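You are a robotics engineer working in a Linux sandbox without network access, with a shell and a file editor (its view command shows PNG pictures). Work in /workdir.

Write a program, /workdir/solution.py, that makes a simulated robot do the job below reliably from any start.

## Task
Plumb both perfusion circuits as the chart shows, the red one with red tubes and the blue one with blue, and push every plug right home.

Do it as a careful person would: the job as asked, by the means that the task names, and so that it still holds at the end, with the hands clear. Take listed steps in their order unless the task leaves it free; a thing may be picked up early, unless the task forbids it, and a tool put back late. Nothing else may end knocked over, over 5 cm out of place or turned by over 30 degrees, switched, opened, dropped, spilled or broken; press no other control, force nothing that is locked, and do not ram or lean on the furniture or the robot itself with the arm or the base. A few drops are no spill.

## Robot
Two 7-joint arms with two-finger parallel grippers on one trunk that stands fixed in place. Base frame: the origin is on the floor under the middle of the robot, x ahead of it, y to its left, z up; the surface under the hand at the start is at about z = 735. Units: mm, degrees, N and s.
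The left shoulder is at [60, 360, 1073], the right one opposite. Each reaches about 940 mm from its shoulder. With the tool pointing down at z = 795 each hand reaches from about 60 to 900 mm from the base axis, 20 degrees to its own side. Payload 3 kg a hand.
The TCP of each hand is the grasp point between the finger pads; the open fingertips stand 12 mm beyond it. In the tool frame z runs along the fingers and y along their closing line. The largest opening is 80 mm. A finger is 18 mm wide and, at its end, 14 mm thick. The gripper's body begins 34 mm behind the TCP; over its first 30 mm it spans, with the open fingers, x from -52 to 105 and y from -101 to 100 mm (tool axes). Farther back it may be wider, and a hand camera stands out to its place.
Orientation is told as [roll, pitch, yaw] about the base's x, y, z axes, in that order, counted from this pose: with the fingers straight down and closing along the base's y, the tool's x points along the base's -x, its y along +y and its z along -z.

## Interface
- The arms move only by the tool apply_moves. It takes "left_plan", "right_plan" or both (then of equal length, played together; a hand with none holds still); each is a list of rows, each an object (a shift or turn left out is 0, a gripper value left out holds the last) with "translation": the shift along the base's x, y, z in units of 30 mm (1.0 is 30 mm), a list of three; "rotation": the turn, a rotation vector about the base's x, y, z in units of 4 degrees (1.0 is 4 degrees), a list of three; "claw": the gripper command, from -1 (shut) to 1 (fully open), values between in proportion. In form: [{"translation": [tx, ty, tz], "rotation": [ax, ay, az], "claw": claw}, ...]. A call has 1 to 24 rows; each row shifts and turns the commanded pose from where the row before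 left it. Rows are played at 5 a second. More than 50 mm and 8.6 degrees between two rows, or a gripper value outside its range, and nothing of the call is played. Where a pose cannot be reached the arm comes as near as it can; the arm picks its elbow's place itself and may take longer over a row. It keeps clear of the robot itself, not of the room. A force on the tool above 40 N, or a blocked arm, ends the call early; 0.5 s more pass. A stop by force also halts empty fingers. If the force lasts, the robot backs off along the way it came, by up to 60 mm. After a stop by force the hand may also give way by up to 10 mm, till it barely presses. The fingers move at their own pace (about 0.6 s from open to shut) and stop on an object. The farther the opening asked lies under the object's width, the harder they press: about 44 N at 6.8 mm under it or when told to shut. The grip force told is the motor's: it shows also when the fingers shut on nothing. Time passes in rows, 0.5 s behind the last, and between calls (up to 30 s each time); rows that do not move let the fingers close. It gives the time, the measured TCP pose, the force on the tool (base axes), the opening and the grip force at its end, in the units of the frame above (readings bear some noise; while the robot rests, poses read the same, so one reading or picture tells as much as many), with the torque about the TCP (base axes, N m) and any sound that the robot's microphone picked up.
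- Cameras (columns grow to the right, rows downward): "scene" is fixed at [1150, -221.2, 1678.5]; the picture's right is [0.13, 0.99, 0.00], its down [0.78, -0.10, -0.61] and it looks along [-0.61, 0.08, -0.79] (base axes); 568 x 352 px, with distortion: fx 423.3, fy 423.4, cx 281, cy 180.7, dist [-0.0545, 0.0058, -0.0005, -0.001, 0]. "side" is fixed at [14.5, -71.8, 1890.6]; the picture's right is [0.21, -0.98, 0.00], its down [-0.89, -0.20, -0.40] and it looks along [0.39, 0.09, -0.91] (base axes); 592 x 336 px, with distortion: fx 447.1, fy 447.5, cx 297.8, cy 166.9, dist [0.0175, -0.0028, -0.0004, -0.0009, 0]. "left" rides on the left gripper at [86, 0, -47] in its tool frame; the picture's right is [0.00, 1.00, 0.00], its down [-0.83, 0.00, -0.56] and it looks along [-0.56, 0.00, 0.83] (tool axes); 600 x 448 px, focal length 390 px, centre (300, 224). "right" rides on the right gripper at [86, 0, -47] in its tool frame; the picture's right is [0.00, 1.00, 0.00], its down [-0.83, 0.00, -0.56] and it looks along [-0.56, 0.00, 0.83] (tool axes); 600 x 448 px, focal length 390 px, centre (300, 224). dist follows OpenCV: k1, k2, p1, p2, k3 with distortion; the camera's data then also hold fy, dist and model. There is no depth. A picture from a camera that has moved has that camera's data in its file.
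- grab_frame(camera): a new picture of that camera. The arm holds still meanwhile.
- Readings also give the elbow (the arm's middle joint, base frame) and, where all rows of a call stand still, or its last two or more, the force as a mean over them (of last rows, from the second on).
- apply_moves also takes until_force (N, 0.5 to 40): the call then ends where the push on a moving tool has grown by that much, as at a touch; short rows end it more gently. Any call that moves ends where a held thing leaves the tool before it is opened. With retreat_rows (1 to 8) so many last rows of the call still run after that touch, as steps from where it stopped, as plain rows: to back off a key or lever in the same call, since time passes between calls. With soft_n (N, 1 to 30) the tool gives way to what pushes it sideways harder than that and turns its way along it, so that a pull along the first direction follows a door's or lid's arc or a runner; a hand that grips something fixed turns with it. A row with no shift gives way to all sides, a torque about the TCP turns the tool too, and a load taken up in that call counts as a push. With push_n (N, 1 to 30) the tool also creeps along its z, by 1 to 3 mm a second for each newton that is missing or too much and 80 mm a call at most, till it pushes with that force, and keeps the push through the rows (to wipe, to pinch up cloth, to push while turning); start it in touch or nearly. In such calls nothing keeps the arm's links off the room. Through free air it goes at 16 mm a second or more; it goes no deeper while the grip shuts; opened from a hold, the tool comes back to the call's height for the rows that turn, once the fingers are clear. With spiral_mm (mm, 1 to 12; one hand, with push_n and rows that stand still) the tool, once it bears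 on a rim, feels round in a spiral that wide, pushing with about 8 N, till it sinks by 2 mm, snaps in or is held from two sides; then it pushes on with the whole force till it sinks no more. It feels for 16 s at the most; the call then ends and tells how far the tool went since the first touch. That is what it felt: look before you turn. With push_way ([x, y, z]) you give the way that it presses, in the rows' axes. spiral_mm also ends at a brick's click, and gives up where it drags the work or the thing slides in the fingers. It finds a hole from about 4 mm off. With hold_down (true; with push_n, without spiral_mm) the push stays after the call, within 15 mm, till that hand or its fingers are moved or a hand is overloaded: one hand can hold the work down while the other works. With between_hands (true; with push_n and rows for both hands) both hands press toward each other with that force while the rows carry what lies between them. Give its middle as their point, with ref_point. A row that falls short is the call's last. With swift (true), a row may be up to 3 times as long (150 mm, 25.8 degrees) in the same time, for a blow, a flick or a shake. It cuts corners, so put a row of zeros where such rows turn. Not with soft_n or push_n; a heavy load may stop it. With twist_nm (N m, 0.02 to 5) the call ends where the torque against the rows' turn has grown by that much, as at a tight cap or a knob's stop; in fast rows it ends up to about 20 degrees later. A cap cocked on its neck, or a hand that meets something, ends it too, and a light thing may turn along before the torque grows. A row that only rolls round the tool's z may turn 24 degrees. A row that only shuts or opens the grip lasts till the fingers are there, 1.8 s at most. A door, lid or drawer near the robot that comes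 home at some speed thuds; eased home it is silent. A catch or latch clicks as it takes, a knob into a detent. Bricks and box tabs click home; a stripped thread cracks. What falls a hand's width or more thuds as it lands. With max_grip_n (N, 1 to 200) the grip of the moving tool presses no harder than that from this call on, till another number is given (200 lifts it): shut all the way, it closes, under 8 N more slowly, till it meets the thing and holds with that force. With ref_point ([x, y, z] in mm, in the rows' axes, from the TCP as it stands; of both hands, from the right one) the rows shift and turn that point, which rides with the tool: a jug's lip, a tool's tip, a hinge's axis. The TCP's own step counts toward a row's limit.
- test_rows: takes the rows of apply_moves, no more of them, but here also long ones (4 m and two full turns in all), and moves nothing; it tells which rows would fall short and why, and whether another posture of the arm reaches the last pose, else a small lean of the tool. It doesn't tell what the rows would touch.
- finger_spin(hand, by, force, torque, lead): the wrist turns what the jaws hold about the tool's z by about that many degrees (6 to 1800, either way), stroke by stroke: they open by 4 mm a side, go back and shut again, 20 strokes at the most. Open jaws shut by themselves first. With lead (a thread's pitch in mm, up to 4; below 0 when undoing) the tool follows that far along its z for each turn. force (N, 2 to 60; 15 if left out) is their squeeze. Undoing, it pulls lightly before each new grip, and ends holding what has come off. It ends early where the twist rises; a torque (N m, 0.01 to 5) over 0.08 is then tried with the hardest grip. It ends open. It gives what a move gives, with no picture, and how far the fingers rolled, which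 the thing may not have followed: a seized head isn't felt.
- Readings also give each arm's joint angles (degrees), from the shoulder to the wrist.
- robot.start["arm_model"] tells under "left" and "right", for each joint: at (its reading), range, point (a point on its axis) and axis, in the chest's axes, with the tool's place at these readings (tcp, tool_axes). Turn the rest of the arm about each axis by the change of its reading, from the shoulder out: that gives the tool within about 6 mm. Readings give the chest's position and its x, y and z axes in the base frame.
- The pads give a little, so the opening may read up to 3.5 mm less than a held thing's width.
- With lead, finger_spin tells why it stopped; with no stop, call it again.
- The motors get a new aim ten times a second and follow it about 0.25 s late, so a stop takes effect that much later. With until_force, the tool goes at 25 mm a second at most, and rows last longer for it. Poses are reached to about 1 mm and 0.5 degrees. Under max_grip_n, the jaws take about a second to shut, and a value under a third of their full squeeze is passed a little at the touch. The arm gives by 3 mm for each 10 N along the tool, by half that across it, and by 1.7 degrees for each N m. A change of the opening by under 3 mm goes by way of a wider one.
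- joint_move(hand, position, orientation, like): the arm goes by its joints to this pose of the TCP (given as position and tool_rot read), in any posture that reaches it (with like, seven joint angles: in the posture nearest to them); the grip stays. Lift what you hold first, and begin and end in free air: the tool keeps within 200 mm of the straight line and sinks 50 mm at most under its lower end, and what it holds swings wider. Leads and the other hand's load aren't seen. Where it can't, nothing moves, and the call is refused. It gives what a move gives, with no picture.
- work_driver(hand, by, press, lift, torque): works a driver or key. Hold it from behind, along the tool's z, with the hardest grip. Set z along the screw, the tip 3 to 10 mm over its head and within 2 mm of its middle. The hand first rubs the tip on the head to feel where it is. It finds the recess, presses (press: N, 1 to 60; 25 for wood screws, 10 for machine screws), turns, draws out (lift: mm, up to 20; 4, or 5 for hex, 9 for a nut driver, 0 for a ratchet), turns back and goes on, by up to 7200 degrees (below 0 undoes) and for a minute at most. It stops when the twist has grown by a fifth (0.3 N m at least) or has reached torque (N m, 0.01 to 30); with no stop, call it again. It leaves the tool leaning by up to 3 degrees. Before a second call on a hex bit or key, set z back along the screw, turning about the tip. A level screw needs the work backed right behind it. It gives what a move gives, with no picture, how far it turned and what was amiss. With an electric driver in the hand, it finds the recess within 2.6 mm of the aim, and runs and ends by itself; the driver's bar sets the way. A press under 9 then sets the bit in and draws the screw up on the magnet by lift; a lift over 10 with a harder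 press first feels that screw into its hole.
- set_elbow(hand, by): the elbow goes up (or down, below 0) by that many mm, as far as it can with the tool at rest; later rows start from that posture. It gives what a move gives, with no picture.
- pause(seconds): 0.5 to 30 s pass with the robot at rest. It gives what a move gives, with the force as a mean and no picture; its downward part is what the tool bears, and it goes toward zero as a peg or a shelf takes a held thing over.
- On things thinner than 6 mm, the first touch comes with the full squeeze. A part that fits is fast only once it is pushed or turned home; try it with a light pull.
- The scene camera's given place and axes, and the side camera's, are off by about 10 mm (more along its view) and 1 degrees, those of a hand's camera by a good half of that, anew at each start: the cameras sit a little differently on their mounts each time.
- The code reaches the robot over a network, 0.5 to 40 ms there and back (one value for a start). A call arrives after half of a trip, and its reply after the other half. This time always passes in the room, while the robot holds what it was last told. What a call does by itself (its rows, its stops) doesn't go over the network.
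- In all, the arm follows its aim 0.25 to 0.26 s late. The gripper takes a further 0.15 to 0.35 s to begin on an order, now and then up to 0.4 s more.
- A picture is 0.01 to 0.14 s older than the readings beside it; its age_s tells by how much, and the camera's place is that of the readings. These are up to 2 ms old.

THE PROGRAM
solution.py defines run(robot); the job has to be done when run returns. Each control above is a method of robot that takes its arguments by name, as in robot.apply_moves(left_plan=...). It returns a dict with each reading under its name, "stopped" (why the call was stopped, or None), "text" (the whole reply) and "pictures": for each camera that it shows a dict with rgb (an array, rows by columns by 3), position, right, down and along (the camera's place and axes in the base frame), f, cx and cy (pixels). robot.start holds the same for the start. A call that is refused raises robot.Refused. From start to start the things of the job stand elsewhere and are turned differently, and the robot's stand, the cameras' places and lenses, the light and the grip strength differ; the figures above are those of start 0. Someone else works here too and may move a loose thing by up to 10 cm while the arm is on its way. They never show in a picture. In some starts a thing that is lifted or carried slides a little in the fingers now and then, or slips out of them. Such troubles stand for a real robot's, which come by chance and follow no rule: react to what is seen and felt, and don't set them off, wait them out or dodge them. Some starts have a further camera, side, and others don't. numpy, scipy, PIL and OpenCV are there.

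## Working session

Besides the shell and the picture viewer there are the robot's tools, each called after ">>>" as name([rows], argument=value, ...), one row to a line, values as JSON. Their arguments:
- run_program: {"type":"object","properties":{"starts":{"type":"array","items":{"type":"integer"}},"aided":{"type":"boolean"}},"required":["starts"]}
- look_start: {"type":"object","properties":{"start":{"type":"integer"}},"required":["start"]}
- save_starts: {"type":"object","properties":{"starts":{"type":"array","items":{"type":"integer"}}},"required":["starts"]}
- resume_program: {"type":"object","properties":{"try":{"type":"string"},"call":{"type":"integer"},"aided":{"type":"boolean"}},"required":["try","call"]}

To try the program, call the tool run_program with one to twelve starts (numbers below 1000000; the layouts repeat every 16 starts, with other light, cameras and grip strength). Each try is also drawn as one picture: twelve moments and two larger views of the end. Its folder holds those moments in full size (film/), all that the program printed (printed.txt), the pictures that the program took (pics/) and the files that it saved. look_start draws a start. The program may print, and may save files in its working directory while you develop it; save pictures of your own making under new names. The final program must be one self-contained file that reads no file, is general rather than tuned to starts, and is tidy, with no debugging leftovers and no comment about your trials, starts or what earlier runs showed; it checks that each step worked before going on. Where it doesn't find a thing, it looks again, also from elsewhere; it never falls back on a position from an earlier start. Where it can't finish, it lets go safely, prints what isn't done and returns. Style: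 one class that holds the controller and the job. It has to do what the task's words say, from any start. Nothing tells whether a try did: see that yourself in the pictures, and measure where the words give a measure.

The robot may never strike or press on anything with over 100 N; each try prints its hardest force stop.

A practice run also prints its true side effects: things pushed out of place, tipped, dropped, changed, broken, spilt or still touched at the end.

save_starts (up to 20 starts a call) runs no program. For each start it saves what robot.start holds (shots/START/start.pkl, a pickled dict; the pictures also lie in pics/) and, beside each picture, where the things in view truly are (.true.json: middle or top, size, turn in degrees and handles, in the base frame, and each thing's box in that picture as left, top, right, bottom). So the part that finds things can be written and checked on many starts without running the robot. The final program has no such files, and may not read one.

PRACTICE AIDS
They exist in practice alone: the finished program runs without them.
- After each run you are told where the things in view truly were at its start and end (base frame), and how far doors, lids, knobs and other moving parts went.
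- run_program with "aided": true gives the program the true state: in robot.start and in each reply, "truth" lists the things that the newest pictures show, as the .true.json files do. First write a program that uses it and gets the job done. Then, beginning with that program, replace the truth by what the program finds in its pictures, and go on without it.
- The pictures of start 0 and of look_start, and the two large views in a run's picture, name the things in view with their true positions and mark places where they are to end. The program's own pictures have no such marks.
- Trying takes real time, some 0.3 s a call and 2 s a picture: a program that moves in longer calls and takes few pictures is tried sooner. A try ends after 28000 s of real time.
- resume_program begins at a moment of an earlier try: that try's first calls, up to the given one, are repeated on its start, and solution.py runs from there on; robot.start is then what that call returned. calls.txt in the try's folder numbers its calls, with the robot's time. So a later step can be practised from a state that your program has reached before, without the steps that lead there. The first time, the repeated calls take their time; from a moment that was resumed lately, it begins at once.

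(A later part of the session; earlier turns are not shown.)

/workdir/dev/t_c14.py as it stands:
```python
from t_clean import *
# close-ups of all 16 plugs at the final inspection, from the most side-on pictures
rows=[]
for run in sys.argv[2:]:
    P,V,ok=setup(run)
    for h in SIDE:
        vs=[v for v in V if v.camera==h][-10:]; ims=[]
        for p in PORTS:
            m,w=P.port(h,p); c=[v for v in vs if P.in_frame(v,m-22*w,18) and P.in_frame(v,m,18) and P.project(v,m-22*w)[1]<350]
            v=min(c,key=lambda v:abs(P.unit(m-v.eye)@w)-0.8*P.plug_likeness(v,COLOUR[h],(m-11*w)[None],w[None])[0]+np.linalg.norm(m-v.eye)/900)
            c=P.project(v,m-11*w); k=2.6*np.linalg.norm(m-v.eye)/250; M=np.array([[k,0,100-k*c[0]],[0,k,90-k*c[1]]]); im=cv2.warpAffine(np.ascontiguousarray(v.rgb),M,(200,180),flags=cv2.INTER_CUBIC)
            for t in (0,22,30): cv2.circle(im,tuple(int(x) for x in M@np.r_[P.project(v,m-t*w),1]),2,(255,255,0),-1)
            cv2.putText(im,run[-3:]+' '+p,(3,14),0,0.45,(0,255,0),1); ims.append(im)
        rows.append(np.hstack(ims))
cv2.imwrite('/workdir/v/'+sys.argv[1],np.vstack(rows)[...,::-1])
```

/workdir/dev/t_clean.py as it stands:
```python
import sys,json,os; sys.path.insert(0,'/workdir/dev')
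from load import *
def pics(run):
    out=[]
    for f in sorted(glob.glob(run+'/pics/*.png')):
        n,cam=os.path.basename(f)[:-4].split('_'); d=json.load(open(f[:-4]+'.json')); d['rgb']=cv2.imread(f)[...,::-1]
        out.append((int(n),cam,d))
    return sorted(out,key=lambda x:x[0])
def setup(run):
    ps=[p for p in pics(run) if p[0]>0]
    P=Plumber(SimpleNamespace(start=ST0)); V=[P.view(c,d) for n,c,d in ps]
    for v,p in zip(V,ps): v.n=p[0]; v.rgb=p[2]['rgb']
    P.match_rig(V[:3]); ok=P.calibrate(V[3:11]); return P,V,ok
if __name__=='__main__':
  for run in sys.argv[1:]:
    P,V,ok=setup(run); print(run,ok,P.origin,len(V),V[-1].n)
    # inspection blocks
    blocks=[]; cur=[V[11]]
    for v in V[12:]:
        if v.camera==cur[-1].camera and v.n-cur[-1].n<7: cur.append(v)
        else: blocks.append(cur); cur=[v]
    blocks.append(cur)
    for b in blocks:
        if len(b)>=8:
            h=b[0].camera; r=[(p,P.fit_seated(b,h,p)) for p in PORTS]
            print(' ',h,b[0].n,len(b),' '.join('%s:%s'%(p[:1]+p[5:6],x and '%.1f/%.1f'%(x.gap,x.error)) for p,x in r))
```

View /workdir/v/seat037.png

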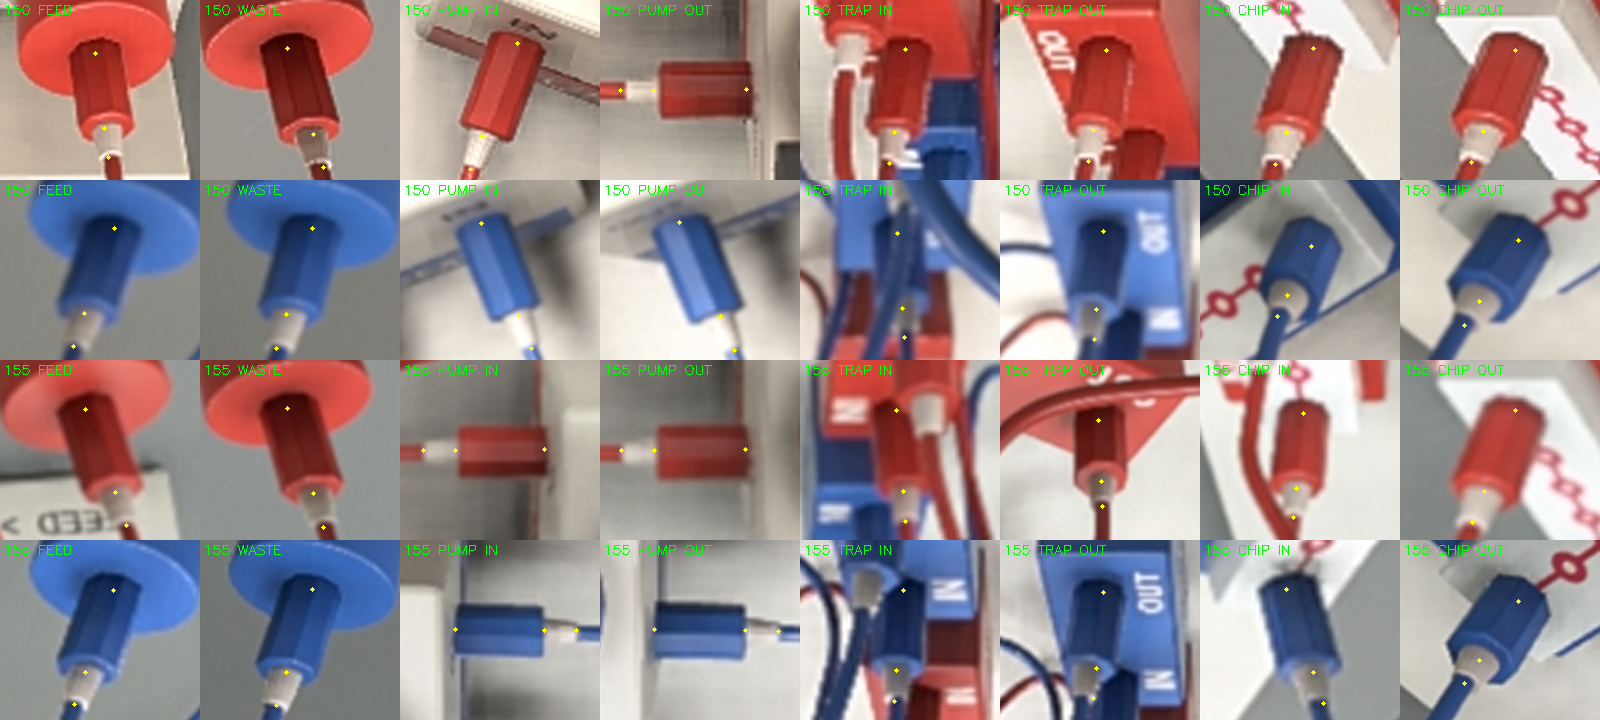

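>>> run_program(starts=[142,143,144,145,146,147,148,149])

```text
start 142: the program ran to its end; ended at 1105 s after 629 calls; force stops 0; side effects: none; picture: runs/038_start142/film.png
truly, at the start (base frame, mm): red tube middle [584.0, 248.0, 739.0]; red plug middle [455.0, 225.0, 741.0], turned -80.0 degrees; red plug middle [713.0, 270.0, 741.0], turned -80.0 degrees; red tube middle [638.0, 237.0, 740.0]; red plug middle [508.0, 255.0, 741.0], turned -98.0 degrees; red plug middle [768.0, 220.0, 741.0], turned -98.0 degrees; red tube middle [558.0, 346.0, 739.0]; red plug middle [430.0, 318.0, 741.0], turned -78.0 degrees; red plug middle [687.0, 373.0, 741.0], turned -78.0 degrees; red tube middle [496.0, 272.0, 743.0]; red plug middle [378.0, 328.0, 741.0], turned -114.0 degrees; red plug middle [610.0, 209.0, 742.0], turned -120.0 degrees; blue tube middle [503.0, -329.0, 739.0]; blue plug middle [372.0, -331.0, 741.0], turned -89.0 degrees; blue plug middle [634.0, -327.0, 741.0], turned -89.0 degrees; blue tube middle [586.0, -390.0, 741.0]
truly, at the end (base frame, mm): red tube middle [458.0, 107.0, 873.0]; red plug middle [410.0, 96.0, 784.0], turned -56.0 degrees; red plug middle [505.0, 135.0, 830.0], turned -8.0 degrees; red tube middle [467.0, 12.0, 837.0]; red plug middle [410.0, 40.0, 784.0], turned -29.0 degrees; red plug middle [495.0, 24.0, 792.0], turned 85.0 degrees; red tube middle [584.0, 89.0, 834.0]; red plug middle [635.0, 135.0, 830.0], turned -173.0 degrees; red plug middle [603.0, 39.0, 785.0], turned -90.0 degrees; red tube middle [528.0, -17.0, 835.0]; red plug middle [603.0, -9.0, 785.0], turned 90.0 degrees; red plug middle [495.0, -20.0, 792.0], turned 92.0 degrees; blue tube middle [585.0, -186.0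, 836.0]; blue plug middle [603.0, -139.0, 785.0], turned 89.0 degrees; blue plug middle [635.0, -235.0, 830.0], turned 176.0 degrees; blue tube middle [521.0, -78.0, 826.0]
Both circuits are plumbed and every plug is home.

start 143: the program ran to its end; ended at 1110 s after 641 calls; force stops 0; side effects: none; picture: runs/038_start143/film.png
truly, at the start (base frame, mm): red tube middle [517.0, 129.0, 740.0]; red plug middle [395.0, 82.0, 741.0], turned -69.0 degrees; red plug middle [639.0, 179.0, 741.0], turned -68.0 degrees; red tube middle [559.0, 127.0, 739.0]; red plug middle [446.0, 192.0, 741.0], turned -125.0 degrees; red plug middle [680.0, 79.0, 741.0], turned -108.0 degrees; red tube middle [580.0, 216.0, 739.0]; red plug middle [450.0, 210.0, 741.0], turned -88.0 degrees; red plug middle [711.0, 223.0, 741.0], turned -87.0 degrees; red tube middle [486.0, 297.0, 739.0]; red plug middle [357.0, 275.0, 741.0], turned -80.0 degrees; red plug middle [615.0, 320.0, 741.0], turned -80.0 degrees; blue tube middle [562.0, -412.0, 739.0]; blue plug middle [431.0, -407.0, 741.0], turned -92.0 degrees; blue plug middle [693.0, -417.0, 741.0], turned -92.0 degrees; blue tube middle [584.0, -468.0, 739.0]
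truly, at the end (base frame, mm): red tube middle [587.0, -14.0, 836.0]; red plug middle [635.0, 35.0, 830.0], turned -152.0 degrees; red plug middle [603.0, -61.0, 785.0], turned -90.0 degrees; red tube middle [466.0, -88.0, 837.0]; red plug middle [410.0, -60.0, 784.0], turned -32.0 degrees; red plug middle [495.0, -76.0, 792.0], turned 80.0 degrees; red tube middle [458.0, 6.0, 873.0]; red plug middle [410.0, -4.0, 784.0], turned -57.0 degrees; red plug middle [505.0, 35.0, 830.0], turned 0.0 degrees; red tube middle [524.0, -127.0, 797.0]; red plug middle [603.0, -109.0, 785.0], turned 90.0 degrees; red plug middle [495.0, -120.0, 792.0], turned 80.0 degrees; blue tube middle [470.0, -212.0, 839.0]; blue plug middle [410.0, -240.0, 784.0], turned -149.0 degrees; blue plug middle [496.0, -224.0, 792.0], turned 95.0 degrees; blue tube middle [532.0, -164.0, 792.0]
Both circuits are plumbed and every plug is home.

start 144: the program ran to its end; ended at 1080 s after 621 calls; force stops 0; side effects: none; picture: runs/038_start144/film.png
truly, at the start (base frame, mm): red tube middle [598.0, 163.0, 739.0]; red plug middle [468.0, 158.0, 741.0], turned -88.0 degrees; red plug middle [729.0, 172.0, 741.0], turned -86.0 degrees; red tube middle [458.0, 194.0, 739.0]; red plug middle [328.0, 205.0, 741.0], turned -91.0 degrees; red plug middle [586.0, 169.0, 741.0], turned -104.0 degrees; red tube middle [551.0, 247.0, 739.0]; red plug middle [420.0, 254.0, 741.0], turned -97.0 degrees; red plug middle [680.0, 260.0, 741.0], turned -79.0 degrees; red tube middle [474.0, 347.0, 739.0]; red plug middle [353.0, 398.0, 741.0], turned -113.0 degrees; red plug middle [595.0, 297.0, 741.0], turned -113.0 degrees; blue tube middle [448.0, -388.0, 739.0];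 blue plug middle [578.0, -407.0, 741.0], turned -100.0 degrees; blue tube middle [552.0, -399.0, 739.0]; blue plug middle [431.0, -449.0, 741.0], turned -68.0 degrees
truly, at the end (base frame, mm): red tube middle [457.0, 57.0, 873.0]; red plug middle [410.0, 46.0, 784.0], turned -57.0 degrees; red plug middle [505.0, 85.0, 830.0], turned 6.0 degrees; red tube middle [586.0, 36.0, 834.0]; red plug middle [603.0, -11.0, 785.0], turned 90.0 degrees; red plug middle [635.0, 85.0, 830.0], turned 24.0 degrees; red tube middle [524.0, -73.0, 799.0]; red plug middle [495.0, -70.0, 792.0], turned -91.0 degrees; red plug middle [603.0, -59.0, 785.0], turned -90.0 degrees; red tube middle [469.0, -37.0, 836.0]; red plug middle [495.0, -26.0, 792.0], turned -87.0 degrees; red plug middle [410.0, -10.0, 784.0], turned 152.0 degrees; blue tube middle [584.0, -236.0, 836.0]; blue plug middle [602.0, -189.0, 785.0], turned 90.0 degrees; blue plug middle [635.0, -285.0, 830.0], turned 177.0 degrees; blue tube middle [522.0, -124.0, 797.0]
Both circuits are plumbed and every plug is home.

start 145: the program ran to its end; ended at 1105 s after 636 calls; force stops 0; side effects: none; picture: runs/038_start145/film.png
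truly, at the start (base frame, mm): red tube middle [672.0, 245.0, 740.0]; red plug middle [553.0, 190.0, 742.0], turned -65.0 degrees; red plug middle [790.0, 300.0, 741.0], turned -65.0 degrees; red tube middle [718.0, 274.0, 740.0]; red plug middle [592.0, 241.0, 746.0], turned -73.0 degrees; red plug middle [847.0, 297.0, 741.0], turned -82.0 degrees; red tube middle [609.0, 271.0, 739.0]; red plug middle [479.0, 288.0, 741.0], turned -97.0 degrees; red plug middle [739.0, 254.0, 741.0], turned -97.0 degrees; red tube middle [641.0, 232.0, 739.0]; red plug middle [511.0, 250.0, 741.0], turned -97.0 degrees; red plug middle [771.0, 216.0, 741.0], turned -96.0 degrees; blue tube middle [684.0, -350.0, 739.0]; blue plug middle [561.0, -305.0, 741.0], turned -109.0 degrees; blue plug middle [807.0, -394.0, 741.0], turned -109.0 degrees; blue tube middle [709.0, -355.0, 740.0]
truly, at the end (base frame, mm): red tube middle [629.0, -13.0, 837.0]; red plug middle [703.0, -9.0, 785.0], turned 90.0 degrees; red plug middle [595.0, -20.0, 792.0], turned 135.0 degrees; red tube middle [559.0, 105.0, 872.0]; red plug middle [605.0, 135.0, 830.0], turned -179.0 degrees; red plug middle [510.0, 96.0, 784.0], turned 123.0 degrees; red tube middle [685.0, 87.0, 835.0]; red plug middle [703.0, 39.0, 785.0], turned 90.0 degrees; red plug middle [735.0, 135.0, 830.0], turned 6.0 degrees; red tube middle [565.0, 9.0, 834.0]; red plug middle [595.0, 24.0, 792.0], turned -136.0 degrees; red plug middle [510.0, 40.0, 784.0], turned 151.0 degrees; blue tube middle [568.0, -111.0, 836.0]; blue plug middle [510.0, -140.0, 784.0], turned -150.0 degrees; blue plug middle [595.0, -124.0, 792.0], turned 93.0 degrees; blue tube middle [623.0, -75.0, 797.0]
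Both circuits are plumbed and every plug is home.

start 146: the program ran to its end; ended at 1185 s after 658 calls; force stops 0; side effects: none; picture: runs/038_start146/film.png
truly, at the start (base frame, mm): red tube middle [502.0, 208.0, 739.0]; red plug middle [372.0, 219.0, 741.0], turned -95.0 degrees; red plug middle [633.0, 196.0, 741.0], turned -95.0 degrees; red tube middle [572.0, 298.0, 739.0]; red plug middle [442.0, 281.0, 742.0], turned -82.0 degrees; red plug middle [703.0, 311.0, 741.0], turned -87.0 degrees; red tube middle [447.0, 295.0, 739.0]; red plug middle [316.0, 309.0, 741.0], turned -95.0 degrees; red plug middle [577.0, 285.0, 741.0], turned -93.0 degrees; red tube middle [541.0, 410.0, 739.0]; red plug middle [419.0, 460.0, 741.0], turned -112.0 degrees; red plug middle [662.0, 361.0, 741.0], turned -112.0 degrees; blue tube middle [515.0, -348.0, 740.0]; blue plug middle [387.0, -318.0, 742.0], turned -104.0 degrees; blue plug middle [643.0, -373.0, 741.0], turned -99.0 degrees; blue tube middle [451.0, -340.0, 739.0]
truly, at the end (base frame, mm): red tube middle [474.0, -22.0, 834.0]; red plug middle [552.0, -9.0, 785.0], turned 90.0 degrees; red plug middle [445.0, -20.0, 792.0], turned 90.0 degrees; red tube middle [416.0, 12.0, 837.0]; red plug middle [360.0, 40.0, 784.0], turned -31.0 degrees; red plug middle [445.0, 24.0, 792.0], turned 73.0 degrees; red tube middle [408.0, 108.0, 873.0]; red plug middle [360.0, 96.0, 784.0], turned -58.0 degrees; red plug middle [455.0, 135.0, 830.0], turned -6.0 degrees; red tube middle [531.0, 88.0, 839.0]; red plug middle [585.0, 135.0, 830.0], turned 174.0 degrees; red plug middle [553.0, 39.0, 785.0], turned -91.0 degrees; blue tube middle [419.0, -111.0, 838.0]; blue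 plug middle [361.0, -140.0, 784.0], turned -147.0 degrees; blue plug middle [445.0, -124.0, 792.0], turned 101.0 degrees; blue tube middle [409.0, -209.0, 874.0]
Both circuits are plumbed and every plug is home.

start 147: the program ran to its end; ended at 1190 s after 664 calls; force stops 0; side effects: none; picture: runs/038_start147/film.png
truly, at the start (base frame, mm): red tube middle [675.0, 350.0, 739.0]; red plug middle [556.0, 296.0, 741.0], turned -65.0 degrees; red plug middle [795.0, 404.0, 741.0], turned -67.0 degrees; red tube middle [561.0, 335.0, 739.0]; red plug middle [435.0, 372.0, 741.0], turned -103.0 degrees; red plug middle [684.0, 289.0, 741.0], turned -111.0 degrees; red tube middle [626.0, 427.0, 739.0]; red plug middle [496.0, 444.0, 741.0], turned -97.0 degrees; red plug middle [756.0, 410.0, 741.0], turned -97.0 degrees; red tube middle [580.0, 509.0, 739.0]; red plug middle [451.0, 530.0, 741.0], turned -99.0 degrees; red plug middle [709.0, 488.0, 741.0], turned -99.0 degrees; blue tube middle [551.0, -238.0, 739.0]; blue plug middle [421.0, -253.0, 741.0], turned -83.0 degrees; blue plug middle [681.0, -223.0, 741.0], turned -83.0 degrees; blue tube middle [586.0, -290.0, 739.0]
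truly, at the end (base frame, mm): red tube middle [465.0, 109.0, 838.0]; red plug middle [410.0, 140.0, 784.0], turned -90.0 degrees; red plug middle [495.0, 124.0, 792.0], turned 93.0 degrees; red tube middle [458.0, 208.0, 873.0]; red plug middle [410.0, 196.0, 784.0], turned -57.0 degrees; red plug middle [505.0, 235.0, 830.0], turned 4.0 degrees; red tube middle [524.0, 78.0, 799.0]; red plug middle [603.0, 91.0, 785.0], turned 90.0 degrees; red plug middle [495.0, 80.0, 792.0], turned 90.0 degrees; red tube middle [586.0, 185.0, 837.0]; red plug middle [635.0, 235.0, 830.0], turned -168.0 degrees; red plug middle [603.0, 139.0, 785.0], turned -90.0 degrees; blue tube middle [522.0, 26.0, 794.0]; blue plug middle [603.0, 9.0, 785.0], turned 90.0 degrees; blue plug middle [495.0, 20.0, 792.0], turned 91.0 degrees; blue tube middle [468.0, -11.0, 838.0]
red FEED: something is in the fingers' way
Both circuits are plumbed and every plug is home.

start 148: the program ran to its end; ended at 1122 s after 640 calls; force stops 0; side effects: none; picture: runs/038_start148/film.png
truly, at the start (base frame, mm): red tube middle [645.0, 203.0, 739.0]; red plug middle [519.0, 241.0, 741.0], turned -107.0 degrees; red plug middle [770.0, 165.0, 741.0], turned -107.0 degrees; red tube middle [518.0, 185.0, 741.0]; red plug middle [388.0, 198.0, 741.0], turned -94.0 degrees; red plug middle [646.0, 160.0, 752.0], turned -104.0 degrees; red tube middle [668.0, 255.0, 739.0]; red plug middle [540.0, 281.0, 741.0], turned -101.0 degrees; red plug middle [796.0, 229.0, 741.0], turned -101.0 degrees; red tube middle [532.0, 365.0, 739.0]; red plug middle [402.0, 346.0, 741.0], turned -82.0 degrees; red plug middle [661.0, 384.0, 741.0], turned -82.0 degrees; blue tube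 middle [565.0, -318.0, 739.0]; blue plug middle [434.0, -304.0, 741.0], turned -96.0 degrees; blue plug middle [695.0, -332.0, 741.0], turned -96.0 degrees; blue tube middle [555.0, -359.0, 739.0]
truly, at the end (base frame, mm): red tube middle [518.0, 10.0, 834.0]; red plug middle [545.0, 24.0, 792.0], turned -110.0 degrees; red plug middle [460.0, 40.0, 784.0], turned 135.0 degrees; red tube middle [574.0, -22.0, 797.0]; red plug middle [653.0, -9.0, 785.0], turned 90.0 degrees; red plug middle [545.0, -20.0, 792.0], turned 91.0 degrees; red tube middle [508.0, 109.0, 873.0]; red plug middle [460.0, 96.0, 784.0], turned -57.0 degrees; red plug middle [555.0, 135.0, 830.0], turned -3.0 degrees; red tube middle [635.0, 87.0, 835.0]; red plug middle [653.0, 39.0, 785.0], turned 90.0 degrees; red plug middle [685.0, 135.0, 830.0], turned 5.0 degrees; blue tube middle [575.0, -74.0, 790.0]; blue plug middle [653.0, -91.0, 785.0], turned 90.0 degrees; blue plug middle [545.0, -80.0, 792.0], turned 91.0 degrees; blue tube middle [635.0, -187.0, 838.0]
Both circuits are plumbed and every plug is home.

start 149: the program ran to its end; ended at 1046 s after 597 calls; force stops 0; side effects: none; picture: runs/038_start149/film.png
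truly, at the start (base frame, mm): red tube middle [501.0, 175.0, 739.0]; red plug middle [370.0, 188.0, 741.0], turned -96.0 degrees; red plug middle [631.0, 161.0, 741.0], turned -96.0 degrees; red tube middle [584.0, 276.0, 740.0]; red plug middle [478.0, 198.0, 741.0], turned -54.0 degrees; red plug middle [690.0, 353.0, 741.0], turned -55.0 degrees; red tube middle [616.0, 259.0, 739.0]; red plug middle [491.0, 299.0, 741.0], turned -108.0 degrees; red plug middle [742.0, 223.0, 741.0], turned -104.0 degrees; red tube middle [515.0, 362.0, 739.0]; red plug middle [397.0, 305.0, 741.0], turned -64.0 degrees; red plug middle [632.0, 420.0, 741.0], turned -64.0 degrees; blue tube middle [560.0, -415.0, 739.0]; blue plug middle [434.0, -381.0, 741.0], turned -105.0 degrees; blue plug middle [687.0, -449.0, 741.0], turned -105.0 degrees; blue tube middle [608.0, -455.0, 739.0]
truly, at the end (base frame, mm): red tube middle [587.0, 36.0, 835.0]; red plug middle [635.0, 85.0, 830.0], turned -155.0 degrees; red plug middle [603.0, -11.0, 785.0], turned -90.0 degrees; red tube middle [525.0, -76.0, 793.0]; red plug middle [603.0, -59.0, 785.0], turned 91.0 degrees; red plug middle [495.0, -70.0, 792.0], turned 90.0 degrees; red tube middle [458.0, 58.0, 873.0]; red plug middle [410.0, 46.0, 784.0], turned -59.0 degrees; red plug middle [505.0, 85.0, 830.0], turned 5.0 degrees; red tube middle [466.0, -41.0, 826.0]; red plug middle [410.0, -10.0, 784.0], turned -43.0 degrees; red plug middle [495.0, -26.0, 792.0], turned 85.0 degrees; blue tube middle [466.0, -160.0, 838.0]; blue plug middle [410.0, -190.0, 784.0], turned -153.0 degrees; blue plug middle [495.0, -174.0, 792.0], turned 101.0 degrees; blue tube middle [460.0, -257.0, 874.0]
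Both circuits are plumbed and every plug is home.
```

```bash
cd /workdir; cp solution.py final_038.py; (python3 dev/t_clean.py runs/038* > /tmp/a.txt & (python3 dev/t_c14.py seat038a.png runs/038_start14[2-5]; python3 dev/t_c14.py seat038b.png runs/038_start14[6-9]); wait); cat /tmp/a.txt
```

```text
runs/038_start142 True [525.4 -49.4 735.5] 108 685
  left 645 10 F:-0.2/0.3 W:-0.6/0.6 PI:-0.9/1.2 PO:-1.0/1.0 TI:-0.7/0.7 TO:-0.6/0.7 CI:-0.3/0.4 CO:-0.5/0.5
  right 667 10 F:0.4/0.4 W:0.0/0.1 PI:-0.8/0.8 PO:-0.3/0.6 TI:0.1/0.5 TO:0.4/1.6 CI:0.1/0.8 CO:0.0/0.7
runs/038_start143 True [ 525.1 -150.7  735.3] 105 698
  left 658 10 F:0.6/0.6 W:0.4/1.0 PI:-1.1/1.2 PO:-0.8/0.9 TI:0.3/0.4 TO:0.3/0.5 CI:0.6/0.8 CO:0.6/0.7
  right 680 10 F:-0.5/0.7 W:0.3/0.8 PI:-0.7/1.0 PO:-1.0/1.1 TI:0.3/0.6 TO:0.5/1.5 CI:0.3/0.5 CO:0.2/0.5
runs/038_start144 True [525.1 -99.5 735.7] 105 677
  left 637 10 F:0.2/0.7 W:-0.2/0.5 PI:-0.6/0.7 PO:-1.1/1.2 TI:-0.1/0.4 TO:-0.2/0.2 CI:-0.5/0.5 CO:-0.3/0.7
  right 659 10 F:0.1/0.6 W:0.2/0.2 PI:-0.4/0.6 PO:-0.9/0.9 TI:-0.1/0.5 TO:0.1/0.6 CI:0.2/1.6 CO:-0.1/0.1
runs/038_start145 True [626.1 -50.5 734.4] 108 692
  left 652 10 F:0.9/1.0 W:1.2/1.3 PI:-0.8/0.9 PO:-0.5/0.7 TI:0.9/1.3 TO:0.9/0.9 CI:1.1/1.1 CO:0.8/1.0
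  right 674 10 F:0.8/0.9 W:0.7/0.9 PI:-0.7/0.7 PO:-0.7/0.8 TI:0.4/0.8 TO:0.7/0.7 CI:0.9/1.0 CO:0.7/0.8
runs/038_start146 True [475.7 -50.3 734.8] 113 716
  left 676 10 F:0.3/0.6 W:-0.0/0.2 PI:-0.8/0.8 PO:-0.0/1.2 TI:-0.0/0.7 TO:-0.1/0.2 CI:-0.1/0.5 CO:-0.0/0.3
  right 698 10 F:0.7/1.2 W:0.4/0.5 PI:-0.8/0.8 PO:-0.3/0.7 TI:0.3/0.4 TO:0.5/0.6 CI:1.1/2.2 CO:0.5/0.6
runs/038_start147 True [525.8  50.2 735.4] 117 722
  left 682 10 F:-0.1/0.8 W:0.4/0.5 PI:-1.0/1.1 PO:-1.3/1.5 TI:0.3/0.4 TO:0.3/0.7 CI:0.4/0.4 CO:0.2/0.3
  right 704 10 F:0.3/0.4 W:0.6/1.0 PI:-1.4/1.5 PO:-1.6/1.7 TI:0.3/0.4 TO:0.3/0.6 CI:-0.2/0.2 CO:0.2/0.2
runs/038_start148 True [575.9 -50.1 735. ] 109 697
  left 657 10 F:0.4/0.8 W:1.0/1.4 PI:-1.1/1.5 PO:-0.7/1.1 TI:0.3/0.5 TO:0.2/0.4 CI:0.5/0.6 CO:0.4/0.4
  right 678 10 F:0.3/0.4 W:0.6/0.7 PI:-1.2/1.3 PO:-1.5/1.7 TI:0.3/0.4 TO:0.5/0.9 CI:0.3/0.5 CO:0.5/0.5
runs/038_start149 True [ 524.8 -100.1  735.5] 101 652
  left 612 10 F:0.1/0.6 W:0.3/0.3 PI:-1.2/1.2 PO:-1.3/1.6 TI:0.1/0.4 TO:0.3/0.3 CI:0.2/0.3 CO:0.1/0.4
  right 633 10 F:-0.3/0.7 W:-0.1/0.3 PI:-0.8/0.8 PO:-0.8/0.8 TI:0.2/0.4 TO:0.3/0.3 CI:0.0/0.8 CO:0.1/0.5
```

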